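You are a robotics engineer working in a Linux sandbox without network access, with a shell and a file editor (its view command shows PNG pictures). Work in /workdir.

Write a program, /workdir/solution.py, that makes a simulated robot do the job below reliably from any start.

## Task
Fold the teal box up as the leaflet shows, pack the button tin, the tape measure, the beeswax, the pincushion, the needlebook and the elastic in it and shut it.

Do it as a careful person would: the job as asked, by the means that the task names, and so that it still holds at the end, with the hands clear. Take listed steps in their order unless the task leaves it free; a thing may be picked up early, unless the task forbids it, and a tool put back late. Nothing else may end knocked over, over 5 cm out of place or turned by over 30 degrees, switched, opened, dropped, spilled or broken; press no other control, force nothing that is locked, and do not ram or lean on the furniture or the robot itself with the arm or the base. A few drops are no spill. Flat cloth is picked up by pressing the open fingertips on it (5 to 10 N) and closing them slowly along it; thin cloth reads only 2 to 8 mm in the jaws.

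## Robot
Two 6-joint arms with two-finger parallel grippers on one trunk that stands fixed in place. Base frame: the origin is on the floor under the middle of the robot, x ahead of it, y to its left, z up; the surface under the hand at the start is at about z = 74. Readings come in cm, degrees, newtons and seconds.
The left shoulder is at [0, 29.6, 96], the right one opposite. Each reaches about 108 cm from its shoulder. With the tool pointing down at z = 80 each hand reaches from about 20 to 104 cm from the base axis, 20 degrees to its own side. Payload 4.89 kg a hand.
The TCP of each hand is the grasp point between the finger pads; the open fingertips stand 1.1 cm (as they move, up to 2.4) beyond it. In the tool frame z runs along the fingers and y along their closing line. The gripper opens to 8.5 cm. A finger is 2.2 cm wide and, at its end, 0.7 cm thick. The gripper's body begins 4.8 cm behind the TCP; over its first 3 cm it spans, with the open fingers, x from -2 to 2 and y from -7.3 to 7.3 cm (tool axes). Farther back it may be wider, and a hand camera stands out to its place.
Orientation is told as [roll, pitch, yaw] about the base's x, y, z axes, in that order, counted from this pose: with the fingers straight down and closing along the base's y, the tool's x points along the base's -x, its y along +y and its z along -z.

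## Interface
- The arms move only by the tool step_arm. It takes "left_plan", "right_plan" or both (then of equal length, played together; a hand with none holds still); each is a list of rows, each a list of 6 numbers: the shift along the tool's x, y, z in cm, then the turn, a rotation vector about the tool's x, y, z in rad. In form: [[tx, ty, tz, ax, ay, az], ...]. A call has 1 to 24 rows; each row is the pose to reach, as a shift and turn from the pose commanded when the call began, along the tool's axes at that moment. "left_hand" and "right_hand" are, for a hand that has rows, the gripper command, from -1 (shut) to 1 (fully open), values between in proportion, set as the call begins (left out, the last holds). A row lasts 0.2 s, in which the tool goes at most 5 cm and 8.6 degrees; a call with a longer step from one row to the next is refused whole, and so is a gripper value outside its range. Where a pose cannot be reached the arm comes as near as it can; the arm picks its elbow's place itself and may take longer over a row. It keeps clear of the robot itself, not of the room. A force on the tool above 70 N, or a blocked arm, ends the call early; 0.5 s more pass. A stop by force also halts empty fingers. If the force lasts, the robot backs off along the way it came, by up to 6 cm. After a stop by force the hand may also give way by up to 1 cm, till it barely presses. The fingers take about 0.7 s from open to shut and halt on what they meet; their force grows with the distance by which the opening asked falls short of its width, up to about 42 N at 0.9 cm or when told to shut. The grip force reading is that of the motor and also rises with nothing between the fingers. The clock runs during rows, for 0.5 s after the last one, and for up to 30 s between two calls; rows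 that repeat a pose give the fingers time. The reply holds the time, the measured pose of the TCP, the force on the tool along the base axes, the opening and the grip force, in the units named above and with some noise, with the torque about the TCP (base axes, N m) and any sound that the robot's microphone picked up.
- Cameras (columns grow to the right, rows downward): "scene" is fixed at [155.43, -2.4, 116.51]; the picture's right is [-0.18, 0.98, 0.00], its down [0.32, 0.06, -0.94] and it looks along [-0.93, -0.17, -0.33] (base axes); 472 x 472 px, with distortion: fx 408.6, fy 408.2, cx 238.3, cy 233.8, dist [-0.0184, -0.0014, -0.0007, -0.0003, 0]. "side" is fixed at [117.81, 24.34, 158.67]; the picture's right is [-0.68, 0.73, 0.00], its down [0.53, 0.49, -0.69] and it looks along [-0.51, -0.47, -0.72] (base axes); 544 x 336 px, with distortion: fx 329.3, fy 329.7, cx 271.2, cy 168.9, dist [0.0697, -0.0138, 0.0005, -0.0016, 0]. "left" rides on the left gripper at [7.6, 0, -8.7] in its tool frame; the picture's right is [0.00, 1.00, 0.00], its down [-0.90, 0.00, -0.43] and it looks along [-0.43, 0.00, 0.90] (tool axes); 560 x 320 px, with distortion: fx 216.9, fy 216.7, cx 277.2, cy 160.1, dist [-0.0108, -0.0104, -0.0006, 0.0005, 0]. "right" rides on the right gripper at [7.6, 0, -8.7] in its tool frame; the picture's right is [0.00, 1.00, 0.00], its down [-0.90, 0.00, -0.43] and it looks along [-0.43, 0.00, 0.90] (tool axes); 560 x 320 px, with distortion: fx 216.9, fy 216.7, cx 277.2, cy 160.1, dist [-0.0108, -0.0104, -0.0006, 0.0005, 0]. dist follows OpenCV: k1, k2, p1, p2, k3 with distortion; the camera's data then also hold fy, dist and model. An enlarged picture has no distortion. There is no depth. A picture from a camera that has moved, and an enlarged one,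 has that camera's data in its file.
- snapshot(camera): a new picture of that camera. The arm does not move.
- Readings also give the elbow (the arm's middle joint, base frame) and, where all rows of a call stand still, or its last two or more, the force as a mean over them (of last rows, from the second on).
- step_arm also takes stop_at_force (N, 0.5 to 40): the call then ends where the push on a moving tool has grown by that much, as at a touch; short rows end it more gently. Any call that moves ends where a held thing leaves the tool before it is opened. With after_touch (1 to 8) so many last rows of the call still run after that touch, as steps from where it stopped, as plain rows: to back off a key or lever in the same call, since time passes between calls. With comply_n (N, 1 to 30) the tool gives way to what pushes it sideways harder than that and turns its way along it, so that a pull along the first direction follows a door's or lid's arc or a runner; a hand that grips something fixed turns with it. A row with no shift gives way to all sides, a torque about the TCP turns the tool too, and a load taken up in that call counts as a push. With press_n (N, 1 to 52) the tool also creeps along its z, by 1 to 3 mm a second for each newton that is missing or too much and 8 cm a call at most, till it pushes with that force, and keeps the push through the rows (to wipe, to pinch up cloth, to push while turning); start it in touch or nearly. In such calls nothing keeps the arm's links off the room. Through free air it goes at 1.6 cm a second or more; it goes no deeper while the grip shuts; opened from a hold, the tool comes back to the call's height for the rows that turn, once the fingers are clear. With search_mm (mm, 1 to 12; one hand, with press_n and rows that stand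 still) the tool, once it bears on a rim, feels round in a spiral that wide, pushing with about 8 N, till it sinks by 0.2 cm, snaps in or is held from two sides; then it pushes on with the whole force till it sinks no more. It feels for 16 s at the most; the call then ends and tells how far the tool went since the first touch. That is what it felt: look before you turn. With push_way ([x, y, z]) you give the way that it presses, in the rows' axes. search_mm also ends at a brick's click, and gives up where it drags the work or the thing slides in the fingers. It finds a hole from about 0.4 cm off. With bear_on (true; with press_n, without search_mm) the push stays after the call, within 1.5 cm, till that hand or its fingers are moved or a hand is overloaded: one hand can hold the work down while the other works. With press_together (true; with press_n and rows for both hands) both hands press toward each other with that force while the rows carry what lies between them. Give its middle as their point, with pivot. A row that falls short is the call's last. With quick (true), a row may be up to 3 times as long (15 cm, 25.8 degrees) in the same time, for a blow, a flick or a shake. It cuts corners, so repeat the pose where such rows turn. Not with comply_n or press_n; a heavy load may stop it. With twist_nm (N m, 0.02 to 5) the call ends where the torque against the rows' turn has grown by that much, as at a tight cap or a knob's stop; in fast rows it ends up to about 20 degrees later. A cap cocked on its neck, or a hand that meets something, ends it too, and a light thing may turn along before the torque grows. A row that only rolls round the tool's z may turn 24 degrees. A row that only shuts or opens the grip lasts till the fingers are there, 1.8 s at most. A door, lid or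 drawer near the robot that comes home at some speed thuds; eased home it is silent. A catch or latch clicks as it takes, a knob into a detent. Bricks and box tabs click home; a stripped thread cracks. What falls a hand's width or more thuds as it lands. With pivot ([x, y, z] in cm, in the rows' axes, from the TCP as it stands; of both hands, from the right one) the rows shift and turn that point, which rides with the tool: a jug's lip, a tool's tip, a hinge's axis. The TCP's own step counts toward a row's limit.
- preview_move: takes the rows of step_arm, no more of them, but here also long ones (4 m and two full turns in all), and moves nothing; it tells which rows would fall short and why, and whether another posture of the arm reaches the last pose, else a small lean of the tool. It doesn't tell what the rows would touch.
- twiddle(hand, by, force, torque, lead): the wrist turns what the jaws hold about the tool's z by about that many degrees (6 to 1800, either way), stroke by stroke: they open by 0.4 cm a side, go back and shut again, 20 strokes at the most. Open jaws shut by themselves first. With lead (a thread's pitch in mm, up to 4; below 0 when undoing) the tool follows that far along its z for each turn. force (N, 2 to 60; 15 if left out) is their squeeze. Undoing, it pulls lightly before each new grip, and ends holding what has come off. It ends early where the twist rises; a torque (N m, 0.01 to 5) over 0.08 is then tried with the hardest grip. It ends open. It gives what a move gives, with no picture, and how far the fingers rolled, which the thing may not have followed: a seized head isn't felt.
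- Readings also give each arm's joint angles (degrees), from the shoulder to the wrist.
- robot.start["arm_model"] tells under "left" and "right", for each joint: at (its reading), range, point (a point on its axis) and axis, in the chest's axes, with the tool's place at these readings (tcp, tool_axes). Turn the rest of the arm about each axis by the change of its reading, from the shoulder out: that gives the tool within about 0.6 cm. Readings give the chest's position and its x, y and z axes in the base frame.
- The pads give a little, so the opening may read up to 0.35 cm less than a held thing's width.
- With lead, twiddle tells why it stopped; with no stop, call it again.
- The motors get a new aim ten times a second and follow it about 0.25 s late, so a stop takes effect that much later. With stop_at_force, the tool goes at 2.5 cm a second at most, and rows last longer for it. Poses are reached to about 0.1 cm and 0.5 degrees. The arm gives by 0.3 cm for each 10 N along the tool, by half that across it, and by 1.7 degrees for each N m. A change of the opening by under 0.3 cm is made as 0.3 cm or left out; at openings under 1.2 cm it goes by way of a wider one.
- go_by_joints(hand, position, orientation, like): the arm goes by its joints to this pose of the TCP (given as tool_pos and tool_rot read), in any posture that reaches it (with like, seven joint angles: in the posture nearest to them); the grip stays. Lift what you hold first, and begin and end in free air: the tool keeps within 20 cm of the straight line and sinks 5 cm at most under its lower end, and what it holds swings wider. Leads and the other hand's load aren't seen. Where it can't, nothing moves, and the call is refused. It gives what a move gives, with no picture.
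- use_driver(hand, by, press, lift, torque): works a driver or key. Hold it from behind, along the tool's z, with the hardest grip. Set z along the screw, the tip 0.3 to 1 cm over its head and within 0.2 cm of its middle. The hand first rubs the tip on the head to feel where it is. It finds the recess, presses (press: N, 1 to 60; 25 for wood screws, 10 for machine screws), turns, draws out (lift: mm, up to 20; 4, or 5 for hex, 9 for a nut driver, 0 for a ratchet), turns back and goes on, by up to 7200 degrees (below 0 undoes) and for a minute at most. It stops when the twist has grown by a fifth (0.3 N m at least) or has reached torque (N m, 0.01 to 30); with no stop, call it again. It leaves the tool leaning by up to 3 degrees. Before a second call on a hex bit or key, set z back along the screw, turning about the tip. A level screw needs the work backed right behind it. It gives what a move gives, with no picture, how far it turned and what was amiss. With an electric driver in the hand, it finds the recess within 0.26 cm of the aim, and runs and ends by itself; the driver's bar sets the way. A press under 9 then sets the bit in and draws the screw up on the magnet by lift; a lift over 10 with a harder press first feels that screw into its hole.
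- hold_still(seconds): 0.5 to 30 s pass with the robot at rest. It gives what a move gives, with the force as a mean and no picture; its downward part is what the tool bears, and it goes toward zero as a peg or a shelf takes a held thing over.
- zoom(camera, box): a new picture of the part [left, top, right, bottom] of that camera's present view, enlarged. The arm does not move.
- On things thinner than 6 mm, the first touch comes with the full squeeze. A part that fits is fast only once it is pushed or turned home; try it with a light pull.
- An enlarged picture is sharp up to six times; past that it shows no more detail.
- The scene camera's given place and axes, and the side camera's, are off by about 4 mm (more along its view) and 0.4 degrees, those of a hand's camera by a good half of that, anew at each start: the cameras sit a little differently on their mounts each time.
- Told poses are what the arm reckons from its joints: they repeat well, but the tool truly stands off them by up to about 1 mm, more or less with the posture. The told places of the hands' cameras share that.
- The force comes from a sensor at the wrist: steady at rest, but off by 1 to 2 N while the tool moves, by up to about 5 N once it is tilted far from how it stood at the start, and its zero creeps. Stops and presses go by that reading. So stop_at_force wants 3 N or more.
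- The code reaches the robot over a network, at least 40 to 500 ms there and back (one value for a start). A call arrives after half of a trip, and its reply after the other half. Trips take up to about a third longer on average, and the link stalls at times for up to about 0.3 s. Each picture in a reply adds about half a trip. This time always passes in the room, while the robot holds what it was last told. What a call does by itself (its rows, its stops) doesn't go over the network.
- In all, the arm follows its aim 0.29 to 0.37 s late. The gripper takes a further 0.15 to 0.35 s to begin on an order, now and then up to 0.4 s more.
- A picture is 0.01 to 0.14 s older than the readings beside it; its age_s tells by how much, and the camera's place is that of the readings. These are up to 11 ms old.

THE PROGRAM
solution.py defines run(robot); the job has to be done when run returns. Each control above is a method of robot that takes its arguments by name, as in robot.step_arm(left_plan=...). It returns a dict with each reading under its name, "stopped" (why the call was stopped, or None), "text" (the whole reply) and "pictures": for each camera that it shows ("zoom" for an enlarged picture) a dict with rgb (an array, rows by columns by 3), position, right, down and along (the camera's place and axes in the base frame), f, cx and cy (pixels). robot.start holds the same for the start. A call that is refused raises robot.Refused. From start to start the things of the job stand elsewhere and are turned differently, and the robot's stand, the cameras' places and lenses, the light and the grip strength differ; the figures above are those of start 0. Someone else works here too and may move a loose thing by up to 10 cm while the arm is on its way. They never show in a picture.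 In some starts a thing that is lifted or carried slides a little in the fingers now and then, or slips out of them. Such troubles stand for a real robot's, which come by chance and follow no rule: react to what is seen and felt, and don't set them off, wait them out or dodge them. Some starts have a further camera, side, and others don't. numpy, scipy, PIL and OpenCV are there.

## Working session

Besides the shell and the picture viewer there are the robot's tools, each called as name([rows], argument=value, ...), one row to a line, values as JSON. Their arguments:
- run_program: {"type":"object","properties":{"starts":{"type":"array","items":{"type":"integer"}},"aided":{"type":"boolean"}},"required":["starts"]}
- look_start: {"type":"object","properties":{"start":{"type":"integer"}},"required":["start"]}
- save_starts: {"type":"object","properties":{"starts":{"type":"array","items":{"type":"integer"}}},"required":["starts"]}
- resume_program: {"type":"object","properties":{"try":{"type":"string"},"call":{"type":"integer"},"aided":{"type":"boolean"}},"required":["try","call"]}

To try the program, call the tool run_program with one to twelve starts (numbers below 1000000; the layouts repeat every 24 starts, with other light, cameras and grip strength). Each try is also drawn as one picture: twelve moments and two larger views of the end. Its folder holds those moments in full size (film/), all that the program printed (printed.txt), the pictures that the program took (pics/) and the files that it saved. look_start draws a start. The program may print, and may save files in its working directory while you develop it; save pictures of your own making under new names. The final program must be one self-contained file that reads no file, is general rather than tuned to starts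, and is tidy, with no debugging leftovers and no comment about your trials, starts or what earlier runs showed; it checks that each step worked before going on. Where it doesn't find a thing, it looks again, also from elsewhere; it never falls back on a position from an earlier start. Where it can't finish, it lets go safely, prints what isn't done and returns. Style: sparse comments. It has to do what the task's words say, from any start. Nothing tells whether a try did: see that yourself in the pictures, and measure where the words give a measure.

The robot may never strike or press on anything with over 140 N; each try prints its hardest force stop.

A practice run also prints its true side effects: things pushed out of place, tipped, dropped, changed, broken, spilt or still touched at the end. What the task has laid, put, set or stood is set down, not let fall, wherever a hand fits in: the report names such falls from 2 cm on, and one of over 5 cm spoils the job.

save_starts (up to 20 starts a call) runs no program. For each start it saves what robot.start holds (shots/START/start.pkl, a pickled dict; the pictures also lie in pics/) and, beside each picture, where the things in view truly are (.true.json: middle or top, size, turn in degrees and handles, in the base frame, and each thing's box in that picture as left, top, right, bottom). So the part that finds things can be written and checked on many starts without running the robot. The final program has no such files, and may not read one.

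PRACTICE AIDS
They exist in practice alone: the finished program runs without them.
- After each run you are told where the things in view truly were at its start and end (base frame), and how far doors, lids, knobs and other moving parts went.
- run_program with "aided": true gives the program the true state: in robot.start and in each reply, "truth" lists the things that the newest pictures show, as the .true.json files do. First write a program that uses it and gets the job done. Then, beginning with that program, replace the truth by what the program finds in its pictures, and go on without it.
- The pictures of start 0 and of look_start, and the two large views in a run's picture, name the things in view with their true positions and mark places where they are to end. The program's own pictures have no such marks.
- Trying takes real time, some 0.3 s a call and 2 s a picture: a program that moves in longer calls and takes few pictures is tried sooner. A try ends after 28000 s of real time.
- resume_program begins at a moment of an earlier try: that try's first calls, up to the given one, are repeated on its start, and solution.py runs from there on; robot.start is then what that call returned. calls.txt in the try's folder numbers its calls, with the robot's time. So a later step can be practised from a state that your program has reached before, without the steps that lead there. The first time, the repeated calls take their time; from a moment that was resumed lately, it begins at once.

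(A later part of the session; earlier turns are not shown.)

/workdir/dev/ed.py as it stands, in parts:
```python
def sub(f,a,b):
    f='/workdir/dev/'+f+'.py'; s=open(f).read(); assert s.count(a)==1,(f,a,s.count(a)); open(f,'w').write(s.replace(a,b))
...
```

```bash
cd /workdir; cat dev/fake.py; cat dev/x8.py dev/x5.py; cat fk.sh mk.sh fin.sh vw.sh sum.sh; cat dev/aid.py; cat dev/ed.py
```

```text
# dry run: perfect arms, no physics; checks reach, row limits and clearances.  fake.py START [every]
import time,pickle,sys,json,glob,os,inspect
exec(''.join(open('/workdir/dev/%s.py'%n).read() for n in ('core','things','eyes','job','aid')))
print=builtins.print; LEVEL[0]=-1; V=len(sys.argv)>3; EVERY=int(sys.argv[2]) if len(sys.argv)>2 else 3
def spheres(ch,q):
    c,C,pts,ax=ch.forward(q); el,w1,w2=pts[2],pts[3],pts[4]; wc=c-24.2*C[:,2]; out=[]
    def seg(a,b,r):
        for t in np.linspace(0,1,max(2,int(np.linalg.norm(b-a)/2.5))): out.append(np.r_[a+(b-a)*t,r])
    lat=(w2-w1)/np.linalg.norm(w2-w1); d=(wc-w2)/np.linalg.norm(wc-w2)
    seg(pts[1],el+13.8*lat,5.4); seg(el,el+14.5*lat,5.8); seg(el,w1,4.2); seg(w1-1.5*lat,w2,4.2); seg(w2-1.5*d,wc,4.2); seg(wc-1.5*C[:,2],c-9*C[:,2],4.0)
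    seg(c-9.6*C[:,2]+7.3*C[:,0],c-9.6*C[:,2]-3.4*C[:,0],2.4); seg(c-6*C[:,2]+5*C[:,1],c-6*C[:,2]-5*C[:,1],2.3); seg(c-6*C[:,2],c+1*C[:,2],1.5)
    return np.array(out)
def gap(A,B): return (np.linalg.norm(A[:,None,:3]-B[None,:,:3],axis=2)-A[:,None,3]-B[None,:,3]).min()
LF=np.array([[x,-58.5+13.5*t,74+26.5*t,0] for x in np.arange(27,69.1,2) for t in np.linspace(0,1,14)]+[[x,-39.3-9*t,74+19*t,0] for x in (36,60) for t in np.linspace(0,1,10)]+[[x,-38-13.5*t,74+26.5*t,0] for x in np.arange(71,114.1,2) for t in np.linspace(0,1,14)])+[-20.8,-1.7,-74.07,0]
class Fake:
    class Refused(Exception): pass
    def __init__(s,n):
        s.start=pickle.load(open(f'/workdir/shots/{n}/start.pkl','rb')); s.r=dict(s.start); s.r['text']=''; s.t=0; s.a=Arms(s); s.log={}; s.k=0; s.th={}; s.n=0; s.cams={}
        s.truth=list({t['name']:t for f in glob.glob(f'/workdir/shots/{n}/pics/*.true.json') for t in json.load(open(f))['things']}.values()); s.th={t['name']:t for t in s.truth}
        s.P={h:s.a.pose(h) for h in HANDS}; s.q={h:s.a.chains[h].solve(s.P[h]) for h in HANDS}; s.sp={h:spheres(s.a.chains[h],s.q[h]) for h in HANDS}
    def hold_still(s,seconds): s.t+=seconds; return s.r
    def step_arm(s,**k):
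        if time.process_time()-s.__dict__.setdefault('c',time.process_time())>3: print('slow',time.process_time()-s.c,[f.function for f in inspect.stack(0)][3:7])
        try: return s._step(**k)
        finally: s.c=time.process_time()
    def _step(s,**k):
        names=[f.function for f in inspect.stack(0) if f.function not in ('step_arm','_step','play','move','go','<module>','work','ensure','action','<lambda>','feel')]; tag='<'.join(names[:3])
        L=s.log.setdefault(tag,[99,99,99,0,0,0,99]); s.r=dict(s.r); s.r['stopped']=None; hs=[h for h in HANDS if h+'_plan' in k]; P0=dict(s.P); n=len(k[hs[0]+'_plan']); assert n<=24
        for i in range(n):
            s.k+=1
            for h in hs:
                row=np.array(k[h+'_plan'][i]); p,R=P0[h]; new=(p+R@row[:3],R@Rotation.from_rotvec(row[3:]).as_matrix())
                assert np.linalg.norm(new[0]-s.P[h][0])<5 and np.degrees(np.linalg.norm(rotvec(new[1].T@s.P[h][1])))<8.6
                s.P[h]=new
                if s.k%EVERY and i<n-1: continue
                q=s.a.chains[h].solve(new)
                if q is None or abs(q[5])>175 or abs(q[5]-s.q[h][5])>90: L[3]+=1; V and print(tag,h,job.table.local(new[0]).round(0),np.round(np.hstack(yaw_and_tilt(new[1]))),None if q is None else q.round(0),s.q[h][5].round(0))
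                if q is not None: s.q[h]=q; s.sp[h]=spheres(s.a.chains[h],q); L[2]=min(L[2],q[2]); L[5]=max(L[5],q[2]); g=s.sp[h]; L[6]=min(L[6],(np.hypot(np.maximum(0,g[:,0]-15.2),np.maximum(0,g[:,2]-80.5))-g[:,3]).min())
            if s.k%EVERY and i<n-1: continue
            if job.table is None: continue
            lf=LF.copy(); lf[:,:3]=job.table.world(LF[:,:3]); L[0]=min(L[0],*[gap(s.sp[h],lf) for h in hs]); L[1]=min(L[1],gap(s.sp['left'],s.sp['right']))
        for h in hs:
            s.r[h+'_tool_pos']=s.P[h][0]; s.r[h+'_tool_rot']=Rotation.from_matrix(s.P[h][1]@DOWN).as_euler('xyz',degrees=True); s.r[h+'_joint angles']=np.insert(s.q[h],2,0)
            if h+'_hand' in k: s.r[h+'_grip_width']=(k[h+'_hand']+1)*4.25+0.2
            s.r[h+'_ft_force']=[0,0,50]
        if k.get('stop_at_force',99)<10:
            h=hs[0]; s.P[h]=(P0[h][0]-2.9*EZ,P0[h][1]); s.r[h+'_tool_pos']=s.P[h][0]; s.r['stopped']='as was asked'
        s.t+=0.2*n+0.8; L[4]+=0.2*n+0.8; s.n+=1; return s.r
Eyes.shot=lambda s,*a,**k:None
Eyes.follow=Eyes.find_blank=Eyes.calibrate=lambda s,*a:True
def gb(e,p):
    T=rb.th; yaw=wrap(T['elastic']['yaw']-177); f=Frame(np.r_[T['elastic']['centre'][:2],74.07],yaw); e.table=Frame(f.world([20.8-93,1.7+13,0]),yaw); e.box=true_state(rb.truth)[0]; return True
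Eyes.get_bearings=gb
def lt(e,p): e.things.update({n:Seen(np.r_[rb.th[n]['centre'][:2],74.7],rb.th[n]['yaw']*(THINGS[n].length>0)) for n in THINGS})
Eyes.list_things=lt
_put=Job.put
def put(s,h,n,g):
    _put(s,h,n,g); rb.th[n].update(centre=s.spot(n),yaw=s.placing_yaw(h,n))
Job.put=put
Job.bear=lambda s,h,p,f:s.arms.go(h,p(0))
Job.catch_edge=lambda s,*a:(0,0,0.6)
Job.take_side=Job.take_side
Job.seat_front=lambda s,h:None
_cg=Job.choose_grasp
def cg(s,h,n,seen):
    r=_cg(s,h,n,seen); print(n,np.round(r),s.arms.chains[h].solve(s.reaching(seen.point,*r[:3])).round(0)) if V else 0; return r
Job.choose_grasp=cg
_ac=Arms.across
def ac(s,h,a,b):
    if s.chains[h].solve(b) is None: print('NOREACH',h,job.table.local(b[0]).round(1),np.round(np.hstack(yaw_and_tilt(job.table.axes.T@b[1]))),[f.function for f in inspect.stack(0)][2:6])
    return _ac(s,h,a,b)
Arms.across=ac
rb=Fake(int(sys.argv[1])); job=Job(rb)
job.recover=lambda:sys.exit()
try: job.work(job.steps()[:2 if os.environ.get('ONLY') else 99])
except Trouble as t: print('TROUBLE',t,[f.name for f in traceback.extract_tb(t.__traceback__)])
print('time %.0f calls %d'%(rb.t,rb.n))
for t,L in rb.log.items():
    if L[0]<3.5 or L[1]<4 or os.environ.get('ALL') or L[2]<12 or L[3] or L[5]>150 or L[6]<2.5: print('%-45s leaflet %.1f arms %.1f elbow %.0f..%.1f beam %.1f unreachable %d'%(t,*L[:3],L[5],L[6],L[3]))
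_dbg=dbg
def dbg(job,hand,tag,level=0):
    t=tag.split()[0]
    if t in VIEW:
        cam='side' if 'side' in job.arms.robot.cams or SIDE else 'scene'
        P=(9,0,5) if t in('edge','under','lifted','upright','over','down') else (-8,0,6)
        r=view(job,cam,job.box.world(P),12 if P[0]>0 else 18,t); b,a=true_state(r['truth'])
        _dbg(job,hand,tag+' '+' '.join('%s=%.0f'%(SH[k],v) for k,v in a.items() if SH[k] in (('FW','WT','IW','P','N') if P[0]>0 else ('BW','LID'))))
    else: _dbg(job,hand,tag,level)
VIEW='under lifted upright over down side tipped carried'.split(); SIDE=1
def run(robot):
    job=pickup(robot); st=job.steps(); LEVEL[0]=2
    job.recover=lambda:1/0
    guard(lambda:job.work(st[6:11]))
def run(robot):
    job=Job(Spy(robot)); guard(lambda:job.work(job.steps()))
#!/bin/bash
cd /workdir; printf '%s\n' "$@" | xargs -P2 -I{} sh -c 'python3 dev/fake.py {} 2 > /tmp/f{}.txt 2>&1'
for s in "$@"; do echo == $s; grep -E "${G:-.}" /tmp/f$s.txt; done
#!/bin/bash
cd /workdir; cat dev/core.py dev/things.py dev/eyes.py dev/job.py dev/aid.py dev/ss.py dev/$1.py > solution.py; python3 -m py_compile solution.py
#!/bin/bash
cd /workdir; python3 - <<'P'
import re
s=''.join(open('dev/%s.py'%n).read() for n in ('core','things','eyes','job'))
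s=re.sub(r'; (dbg\(|self\.note|self\.wrong|self\.scores).*','',s)
open('solution.py','w').write(s)
P
python3 -m py_compile solution.py && python3 -m pyflakes solution.py 2>/dev/null; wc -l solution.py
#!/bin/bash
# montage of the latest run's v*.png : vw.sh cols width [first last]
cd /workdir; python3 - "$@" <<'P'
import sys; sys.path.insert(0,'dev')
from tl import *
d=sorted(glob.glob('runs/*'))[-1]; F=sorted(glob.glob(d+'/v*.png')); a=[int(x) for x in sys.argv[1:]]
if len(a)>2: F=[f for f in F if a[2]<=int(f[-7:-4])<=a[3]]
mont([cv2.imread(f) for f in F],a[0],'dev/a.png',a[1])
P
#!/bin/bash
for d in /workdir/runs/$1_*; do echo "== $(basename $d) $(tail -1 $d/calls.txt | cut -d' ' -f1-3)"; [ -f $d/log.txt ] && grep -v 'click\|^[0-9]* things\| ground \| gripped \| [lr] \(shut\|pulled\|pushed\|seat\|height\|set\|lid60\|in\|flap\) \|^[0-9]* t[0-9]*  \|left the tool..$' $d/log.txt | cut -c1-170 | head -${2:-14}; [ -f $d/log.txt ] || cut -c1-170 $d/printed.txt | head -${2:-14}; done

import pickle,traceback,builtins
def print(*a):
    with open('log.txt','a') as f: builtins.print(*a,file=f)
def guard(f):
    try: f(); builtins.print('END')
    except Trouble as t: print('TROUBLE',t); builtins.print('TROUBLE',t)
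    except Exception as e: print(traceback.format_exc()); builtins.print('CRASH',repr(e))
np.set_printoptions(precision=2,suppress=True,linewidth=200)
class Spy:
    def __init__(s,robot,n0=0): s._r=robot; s.clock=0; s.start=robot.start; s.n=n0; s.Refused=robot.Refused; s.cams=dict(robot.start.get('pictures',{})); s.th={}
    def __getattr__(s,name):
        f=getattr(s._r,name)
        def call(**k):
            r=s.last=f(**k); s.n+=1; s.clock=r.get('clock') or s.clock
            for t in r.get('truth') or []: s.th[t['name']]=t
            if name=='snapshot': s.cams[k['camera']]=r['pictures'][k['camera']]
            ex=[l for l in r['text'].split('\n') if l and not l.startswith(('clock','left_','right_','chest','left joints','right joints','hardest press','stops so far')) and 'as was asked' not in l]
            if ex and name not in ('zoom','snapshot'): print(' !',s.n,str(ex)[2:150].replace('; the commanded pose is now the measured one',''))
            return r
        return call
TR={'left side':'right side','right side':'left side','left front ear':'right front ear','right front ear':'left front ear','left back ear':'right back ear','right back ear':'left back ear','front wall':'front wall','wall top':'wall top','inner wall':'inner wall','back wall':'back wall','lid':'lid','flap':'lid flap','left wing':'right lid wing','right wing':'left lid wing'}
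SH=dict(zip(TR,'P N PF NF PB NB FW WT IW BW LID FL PW NW'.split()))
SH['floor']='TIP'
PIV={'left side':(0,-9.65),'right side':(0,9.65),'front wall':(8.65,0),'back wall':(-8.65,0)}
def true_state(truth):
    T={t['name']:t for t in truth}; ang={k:T['teal box '+v]['now'] for k,v in TR.items() if 'teal box '+v in T}
    if 'teal box' not in T: return None,ang
    b=T['teal box']; yaw=b['yaw']-90; A=[[0,0]];Q=[b['centre'][:2]]
    for n,p in PIV.items():
        if 'teal box '+n in T: A.append(p);Q.append(T['teal box '+n]['pivot'][:2])
    A=np.array(A,float);Q=np.array(Q); a=A-A.mean(0); q=Q-Q.mean(0)
    if len(A)>2: yaw=np.degrees(np.arctan2((a[:,0]*q[:,1]-a[:,1]*q[:,0]).sum(),(a*q).sum()))
    o=Q.mean(0)-turn(EZ,yaw)[:2,:2]@A.mean(0)
    return Frame([o[0],o[1],74.07],yaw),ang
LEVEL=[1]; JOB=[None]
_shot,_follow,_list,_init=Eyes.shot,Eyes.follow,Eyes.list_things,Job.__init__
def _ji(s,r): _init(s,r); JOB[0]=s; s.eyes.shown={}
Job.__init__=_ji
def keep(e,p,tag):
    r=p.reply; pic=dict(r['pictures'][p.camera]); cv2.imwrite('L%03d.png'%p.n,pic.pop('rgb')[:,:,::-1])
    pickle.dump(dict(cam=p.camera,tag=tag,pic=pic,truth=r.get('truth'),state=e.state.copy(),before=e.before.copy(),cast=p.cast,table=e.table and (e.table.origin,e.table.yaw),reply={k:v for k,v in r.items() if k.startswith(HANDS)}),open('L%03d.pkl'%p.n,'wb'))
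def _s(e,camera):
    p=_shot(e,camera); p.reply=e.robot.last; p.n=e.robot.n; keep(e,p,'shot'); return p
def _f(e,p):
    keep(e,p,'look'); ok=_follow(e,p); sp=e.robot; b,a=true_state(p.reply.get('truth') or [])
    ch={k:v for k,v in e.angles.items() if abs(v-e.shown.get(k,0))>3.5 or abs(v-a.get(k,v))>5}; e.shown.update(ch)
    print(sp.n,'t%.0f'%sp.clock,'' if ok else 'DISAGREE','%.2f'%e.wrong[-1],e.table.local(e.box.origin)[:2].round(1),'%.1f'%wrap(e.box.yaw-e.table.yaw),' '.join('%s=%.0f%s'%(SH[k],v,'(%.0f)'%a[k] if abs(v-a.get(k,v))>3 else '') for k,v in ch.items()),
      'ERR %s %.1f'%(b.local(e.box.origin)[:2],e.box.yaw-b.yaw) if b and (np.abs(b.local(e.box.origin)[:2]).max()>.25 or abs(e.box.yaw-b.yaw)>1) else '')
    pickle.dump(dict(state=e.state,casts=e.casts,table=(e.table.origin,e.table.yaw),things={k:tuple(v) for k,v in e.things.items()},sureness=e.sureness,job={k:v for k,v in vars(JOB[0]).items() if k in('front_hand','holding')},wp=JOB[0].workplace and JOB[0].workplace.origin),open('S%03d.pkl'%p.n,'wb'))
    return ok
def _l(e,p):
    keep(e,p,'things'); _list(e,p); T={t['name']:t for t in p.reply.get('truth') or []}; o=''
    for n,sc in e.scores.items():
        if n in e.things and sc>.45 and e.sureness[n]==sc:
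            er=np.r_[(e.things[n].point-T[n]['centre'])[:2],wrap(e.things[n].yaw-T[n]['yaw'],180)*(THINGS[n].length>0)] if n in T else np.zeros(3)
            o+=' %s%.0f%s'%(n[:2],sc*100,er.round(1) if (abs(er)>[.6,.6,8]).any() else '')
    print(e.robot.n,'things',o) if LEVEL[0]>0 else 0
Eyes.shot,Eyes.follow,Eyes.list_things=_s,_f,_l
def dbg(job,hand,tag,level=0):
    if level>LEVEL[0]: return
    a=job.arms; b=job.box; sp=a.robot
    print(sp.n,hand[0],tag,b.local(a.tip(hand)).round(1),'F',(a.force(hand)@b.axes).round(0),'w',a.width(hand),'H%.0f'%a.force(OTHER[hand])[2])
def view(job,cam,P,rad,name):
    sp=job.arms.robot
    if cam not in sp.cams: sp.snapshot(camera=cam)
    c=sp.cams[cam]; d=np.asarray(P,float)-c['position']; z=d@c['along']; u,v=c['f']*(d@c['right'])/z+c['cx'],c['f']*(d@c['down'])/z+c['cy']; h,w=c['rgb'].shape[:2]
    a=c['f']*rad/z; b=a*w/h
    r=sp.zoom(camera=cam,box=[int(x) for x in [max(0,u-b),max(0,v-a),min(w,u+b),min(h,v+a)]])
    im=r['pictures']['zoom']['rgb'][:,:,::-1].copy(); cv2.putText(im,'%d %s'%(sp.n,name),(4,16),0,.55,(0,0,255),2)
    cv2.imwrite('v%03d.png'%sp.n,im)
    return r
def resume(robot,n,S):
    job=Job(Spy(robot,n)); e=job.eyes; e.state=np.array(S['state']); e.state=np.insert(e.state,4,0) if len(e.state)==30 else e.state; e.before=e.state.copy(); e.casts={k:np.array(v) for k,v in S['casts'].items()}; e.table=Frame(*S['table'])
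    e.things={k:Seen(np.array(v[0]),v[1]) for k,v in S['things'].items()}; e.sureness=dict(S['sureness']); vars(job).update({k:v for k,v in S['job'].items() if k!='headroom'}); e.state[7]>80 and e.lock_tray(); job.workplace=Frame(S['wp'],e.table.yaw); job.home=e.table.local(S['wp'])[0],-8.5 if job.front_hand=='right' else -11.2
    return job
def show(job,hand,tag,P=(0,0,3),rad=13,cam='side',only=None):
    r=view(job,cam,job.box.world(P),rad,tag); b,a=true_state(r['truth'])
    dbg(job,hand,tag+' '+' '.join('%s=%.0f'%(SH[k],v) for k,v in a.items() if (SH[k] in only if only else abs(v)>.6))+(' box%s'%job.box.local(b.origin)[:2].round(1) if b else ''))
def sub(f,a,b):
    f='/workdir/dev/'+f+'.py'; s=open(f).read(); assert s.count(a)==1,(f,a,s.count(a)); open(f,'w').write(s.replace(a,b))
def between(f,a,b,new):
    f='/workdir/dev/'+f+'.py'; s=open(f).read(); i=s.index(a); j=s.index(b,i+1) if b else len(s); open(f,'w').write(s[:i]+new+s[j:])
```

```bash
cd /workdir; sed -i "s/k.get('stop_at_force',99)<10/k.get('stop_at_force',99)<7/" dev/fake.py; G='front|back|tray|slide|Trying|Not done|NOREACH|TROUBLE|time|carry' ./fk.sh 6 17 8 1; ./mk.sh x8
```

```text
== 6
roll the front wall over the ears: the wall is not between the fingers
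roll the front wall over the ears: the wall is not between the fingers
roll the front wall over the ears: the wall is not between the fingers
roll the front wall over the ears: the wall is not between the fingers
roll the front wall over the ears: the wall is not between the fingers
Trying to roll the inner wall in: could not roll the front wall over the ears
== 17
roll the front wall over the ears: the wall is not between the fingers
roll the front wall over the ears: the wall is not between the fingers
roll the front wall over the ears: the wall is not between the fingers
roll the front wall over the ears: the wall is not between the fingers
roll the front wall over the ears: the wall is not between the fingers
Trying to roll the inner wall in: could not roll the front wall over the ears
== 8
roll the front wall over the ears: the wall is not between the fingers
roll the front wall over the ears: the wall is not between the fingers
roll the front wall over the ears: the wall is not between the fingers
roll the front wall over the ears: the wall is not between the fingers
roll the front wall over the ears: the wall is not between the fingers
Trying to roll the inner wall in: could not roll the front wall over the ears
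== 1
roll the front wall over the ears: the wall is not between the fingers
roll the front wall over the ears: the wall is not between the fingers
roll the front wall over the ears: the wall is not between the fingers
roll the front wall over the ears: the wall is not between the fingers
roll the front wall over the ears: the wall is not between the fingers
Trying to roll the inner wall in: could not roll the front wall over the ears
```

View /workdir/start0/pics/000_scene.png

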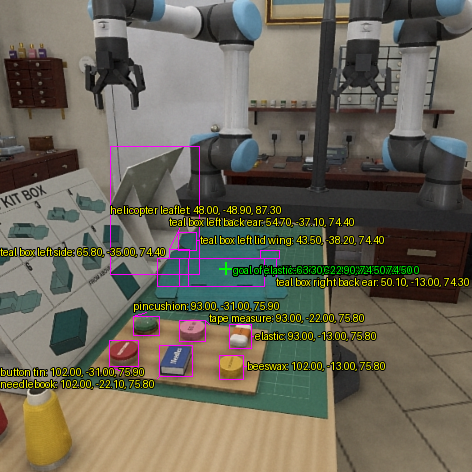

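```bash
cd /workdir; python3 - <<'P'
import sys; sys.path.insert(0,'dev')
from ed import *
sub('fake',"s.r[h+'_grip_width']=(k[h+'_hand']+1)*4.25+0.2","s.r[h+'_grip_width']=max((k[h+'_hand']+1)*4.25+0.2,1.0*('tuck_front' in names))")
P
G='front|back|tray|slide|Trying|Not done|NOREACH|TROUBLE|time|carry' ./fk.sh 6 17 8 1; ./mk.sh x8
```

```text
== 6
time 650 calls 251
roll_front<roll<fold_front                    leaflet 15.6 arms 1.7 elbow 66..105.1 beam 10.1 unreachable 0
tuck_front<roll<fold_front                    leaflet 16.7 arms 1.5 elbow 42..92.5 beam 10.1 unreachable 0
lift_off<tuck_front<roll                      leaflet 18.0 arms 2.9 elbow 87..88.8 beam 10.1 unreachable 0
tip<fold_back                                 leaflet 8.8 arms 4.2 elbow 90..151.0 beam 3.7 unreachable 0
== 17
time 671 calls 255
roll_front<roll<fold_front                    leaflet 28.9 arms 2.7 elbow 99..126.0 beam 10.1 unreachable 0
tuck_front<roll<fold_front                    leaflet 26.2 arms 2.3 elbow 91..117.1 beam 10.1 unreachable 0
lift_off<tuck_front<roll                      leaflet 27.4 arms 3.1 elbow 99..115.1 beam 10.1 unreachable 0
lift_off<release<back_up                      leaflet 3.8 arms 4.0 elbow 38..39.5 beam 10.1 unreachable 0
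== 8
time 652 calls 251
roll_front<roll<fold_front                    leaflet 15.6 arms 1.7 elbow 62..101.6 beam 10.1 unreachable 0
tuck_front<roll<fold_front                    leaflet 14.8 arms 1.5 elbow 33..88.6 beam 10.1 unreachable 0
lift_off<tuck_front<roll                      leaflet 17.9 arms 2.3 elbow 83..85.1 beam 10.1 unreachable 0
== 1
time 651 calls 251
roll_front<roll<fold_front                    leaflet 15.2 arms 1.7 elbow 57..97.1 beam 10.1 unreachable 0
tuck_front<roll<fold_front                    leaflet 10.7 arms 1.5 elbow 22..83.8 beam 10.1 unreachable 0
lift_off<tuck_front<roll                      leaflet 17.5 arms 2.3 elbow 78..80.2 beam 10.1 unreachable 0
```

resume_program(try="059_start14", call=102, aided=true)

```text
start 14: the program ran to its end; ended at 555 s after 143 calls; force stops 0; side effects: kit box lid is still touched; picture: runs/064_start14/film.png
truly, at the start (base frame, cm): teal box middle [64.0, -13.4, 74.3], turned 78.0 degrees; button tin middle [102.0, -31.0, 75.9], turned -180.0 degrees; teal box inside top [63.9, -13.4, 74.4], turned 78.0 degrees; tape measure middle [93.0, -22.0, 75.8], turned -180.0 degrees; beeswax middle [102.0, -13.0, 75.8], turned -180.0 degrees; pincushion middle [93.0, -31.0, 75.9], turned -180.0 degrees; needlebook middle [102.0, -22.0, 75.8], turned -176.0 degrees; elastic middle [93.0, -13.0, 75.8], turned 177.0 degrees; helicopter leaflet middle [48.0, -48.9, 87.3], turned 0.0 degrees; lower rotor middle [62.5, -62.3, 74.7], turned 0.0 degrees; teal box right back ear middle [55.5, 0.9, 74.3], turned to 0.0 degrees (shut 90.0, open 0.0); helicopter frame middle [56.5, -68.5, 75.8], turned 0.0 degrees; teal box left side middle [61.5, -25.5, 74.3], turned to 0.0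 degrees (shut 90.0, open 0.0); teal box right lid wing middle [44.4, 2.2, 74.3], turned to 0.0 degrees (shut 90.0, open 0.0); teal box right side middle [66.6, -1.4, 74.3], turned to 0.0 degrees (shut 90.0, open 0.0); teal box left back ear middle [50.5, -23.1, 74.3], turned to 0.0 degrees (shut 90.0, open 0.0)
truly, at the end (base frame, cm): teal box middle [59.9, -9.4, 74.3], turned 89.0 degrees; button tin middle [102.0, -31.0, 75.9], turned -180.0 degrees; teal box inside top [59.8, -9.4, 74.4], turned 89.0 degrees; tape measure middle [93.0, -22.0, 75.8], turned -180.0 degrees; beeswax middle [102.0, -13.0, 75.8], turned -180.0 degrees; pincushion middle [93.0, -31.0, 75.9], turned -180.0 degrees; needlebook middle [102.0, -22.0, 75.8], turned -176.0 degrees; elastic middle [93.0, -13.0, 75.8], turned 177.0 degrees; teal box lid middle [38.2, -9.2, 77.4], turned to -2.3 degrees (shut 90.0, open 0.0); teal box left lid wing middle [38.2, -18.0, 79.5], turned to 100.3 degrees (shut 90.0, open 0.0); teal box back wall middle [48.7, -9.3, 75.0], turned to 14.9 degrees (shut 90.0, open 0.0); teal box right lid wing middle [38.4, -0.2, 79.5], turned to 95.0 degrees (shut 90.0, open 0.0); teal box lid flap middle [29.2, -9.1, 81.1], turned to 48.7 degrees (shut 90.0, open 0.0); teal box left back ear middle [51.6, -16.1, 77.0], turned to 91.1 degrees (shut 90.0, open 0.0); teal box right back ear middle [51.6, -2.6, 76.9], turned to 87.5 degrees (shut 90.0, open 0.0); teal box left side middle [59.8, -19.1, 76.9], turned to 89.0 degrees (shut 90.0, open 0.0)
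truly, parts that move: teal box right back ear turns from 90 (shut) to 0 (open) degrees: 0 at the start, 0 to 89.3 on the way, 87.5 at the end; teal box left side turns from 90 (shut) to 0 (open) degrees: 0 at the start, 0 to 90.6 on the way, 89 at the end; teal box right lid wing turns from 90 (shut) to 0 (open) degrees: 0 at the start, -2.6 to 164.9 on the way, 95 at the end; teal box right side turns from 90 (shut) to 0 (open) degrees: 0 at the start, 0 to 90.6 on the way, 90.5 at the end; teal box left back ear turns from 90 (shut) to 0 (open) degrees: 0 at the start, 0 to 92.7 on the way, 91.1 at the end; teal box left front ear turns from 90 (shut) to 0 (open) degrees: 89.7 at the start, 89.1 to 92.3 on the way, 89.6 at the end; teal box front wall turns from 90 (shut) to 0 (open) degrees: -0 at the start, -0 to 90.5 on the way, 89.5 at the end; teal box back wall turns from 90 (shut) to 0 (open) degrees: 0 at the start, 0 to 86.4 on the way, 14.9 at the end
END
```

```bash
cd /workdir; cat runs/064*/log.txt | cut -c1-190; ./vw.sh 4 470
```

```text
107 l slide [-21.9  -1.6   0.4] F [-2.  1. 11.] w 0.0 H11
107 r slide [ 3.  -1.   0.3] F [-3. -2. 11.] w 0.0 H11
112 t257  0.01 [39.1 -5.9] -0.8 P=88 PF=82 PB=90 N=86 NF=87 NB=91 
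116 r hold [ 0.  -3.5  0.7] F [-4. -1. 30.] w 0.0 H1
120 l under N=86 FW=2 WT=0 IW=0 [17.2  9.  -1.7] F [-2.  5.  0.] w 0.0 H32
122 l lifted N=86 FW=66 WT=4 IW=2 [12.6  8.9  5.4] F [2. 2. 1.] w 0.0 H32
125 t282  0.01 [39.1 -5.9] -0.6 FW=33 
130 l slide [-21.9  -1.6   0.4] F [-3.  2. 10.] w 0.0 H11
130 r slide [ 3.  -0.9  0.3] F [-2. -1. 11.] w 0.0 H10
135 t304  0.01 [39.2 -8.6] 0.2 NF=92 
139 l hold [-3.2  3.4  0.7] F [-3. -2. 43.] w 0.0 H0
142 r upright P=87 FW=84 WT=6 IW=5 [10.3 -2.2 10.1] F [ 2. -1. -0.] w 0.0 H42
144 r over P=91 N=91 FW=90 WT=98 IW=46 [ 5.1 -2.2  2.1] F [-3.  0.  4.] w 0.0 H42
148 t336  0.02 [39.3 -8.6] -0.0 FW=53 WT=75 IW=0(24) PF=86 
155 r down P=89 FW=90 WT=85 IW=34 [ 6.4 -0.   3.1] F [0. 0. 2.] w 4.85 H43
158 r low [ 7.4 -0.   1. ] F [ 1. -1.  5.] w 2.77 H42
159 r shut [ 7.7 -0.   1. ] F [ 2. -1.  4.] w 2.31 H42
161 r pulled [8.4 0.1 1.1] F [-17.   2.  -8.] w 1.49 H43
164 r shut [8.6 0.  1. ] F [ 3. -1.  0.] w 0.96 H43
165 r pushed [8.6 0.  1. ] F [-2. -1. 10.] w 0.96 H43
169 t380  0.01 [39.5 -8.6] 0.7 FW=89 WT=90(78) IW=90(101) PF=81(90) 
 ! 171 heard: click, click']
171 r seat [8.3 0.  5.6] F [-5. -3. 22.] w 0.0 H42
174 t393  0.00 [39.5 -8.7] 0.2 PF=81(90) N=91 
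179 l hold [-22.1   2.6   0.7] F [-3.  5. 32.] w 0.0 H-0
183 r side BW=-0 LID=0 [ 2.3 -9.5  3.7] F [-1.  2.  1.] w 0.33 H31
185 r tipped BW=86 LID=0 [-11.8  -9.6  11.6] F [-1.  1.  8.] w 0.33 H31
189 t420  0.00 [39.1 -8.8] 0.2 TIP=25 BW=0(24) PF=90 ERR [ 0.42 -0.1 ] 1.1
197 r fold [-20.7  -6.7   0.7] F [-1. -1.  0.] w 0.0 H31
201 t445  0.00 [39.1 -8.8] 0.0 BW=0(24) ERR [ 0.35 -0.31] -1.6
204 r edge v 0.07 shift -0.03 [-20.7 -14.1   0.1] F [  2. -13.   0.] w 0.0 H31
206 r fold [-20.7  -6.7   0.8] F [-1. -0.  6.] w 0.0 H31
210 t474  0.00 [39.  -8.8] -0.1 BW=0(24) NW=100 ERR [ 0.29 -0.31] -1.9
214 r hold [-19.5  -2.5   0.7] F [-4.  0. 33.] w 0.0 H30
219 l edge v -0.40 shift 0.35 [-20.7  14.5  -0.5] F [ 0. 24.  1.] w 0.0 H30
221 l fold [-20.6   6.7   1. ] F [-2. -1.  6.] w 0.0 H30
225 t511  0.01 [39.1 -8.8] 0.4 BW=0(24) PW=97 ERR [0.3  0.06] 1.2
229 l edge v 0.03 shift -0.13 [-35.1   0.1   0.1] F [-13.   1.   2.] w 0.0 H30
231 l fold [-31.    0.1   3.3] F [-3.  0. -0.] w 0.0 H33
234 t535  0.00 [39.1 -8.9] 0.3 BW=0(24) FL=52(49) ERR [0.27 0.02] 0.9
238 l side BW=24 LID=0 [-0.   9.7  7.8] F [-1.  1.  0.] w 0.26 H33
241 l carried BW=15 LID=-2 [2.4 7.4 3.7] F [-0.  3.  5.] w 0.26 H-0
244 t552  0.00 [ 39.2 -11.1] -1.0 TIP=0 BW=0(15) 
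The box is folded, packed and shut.
```

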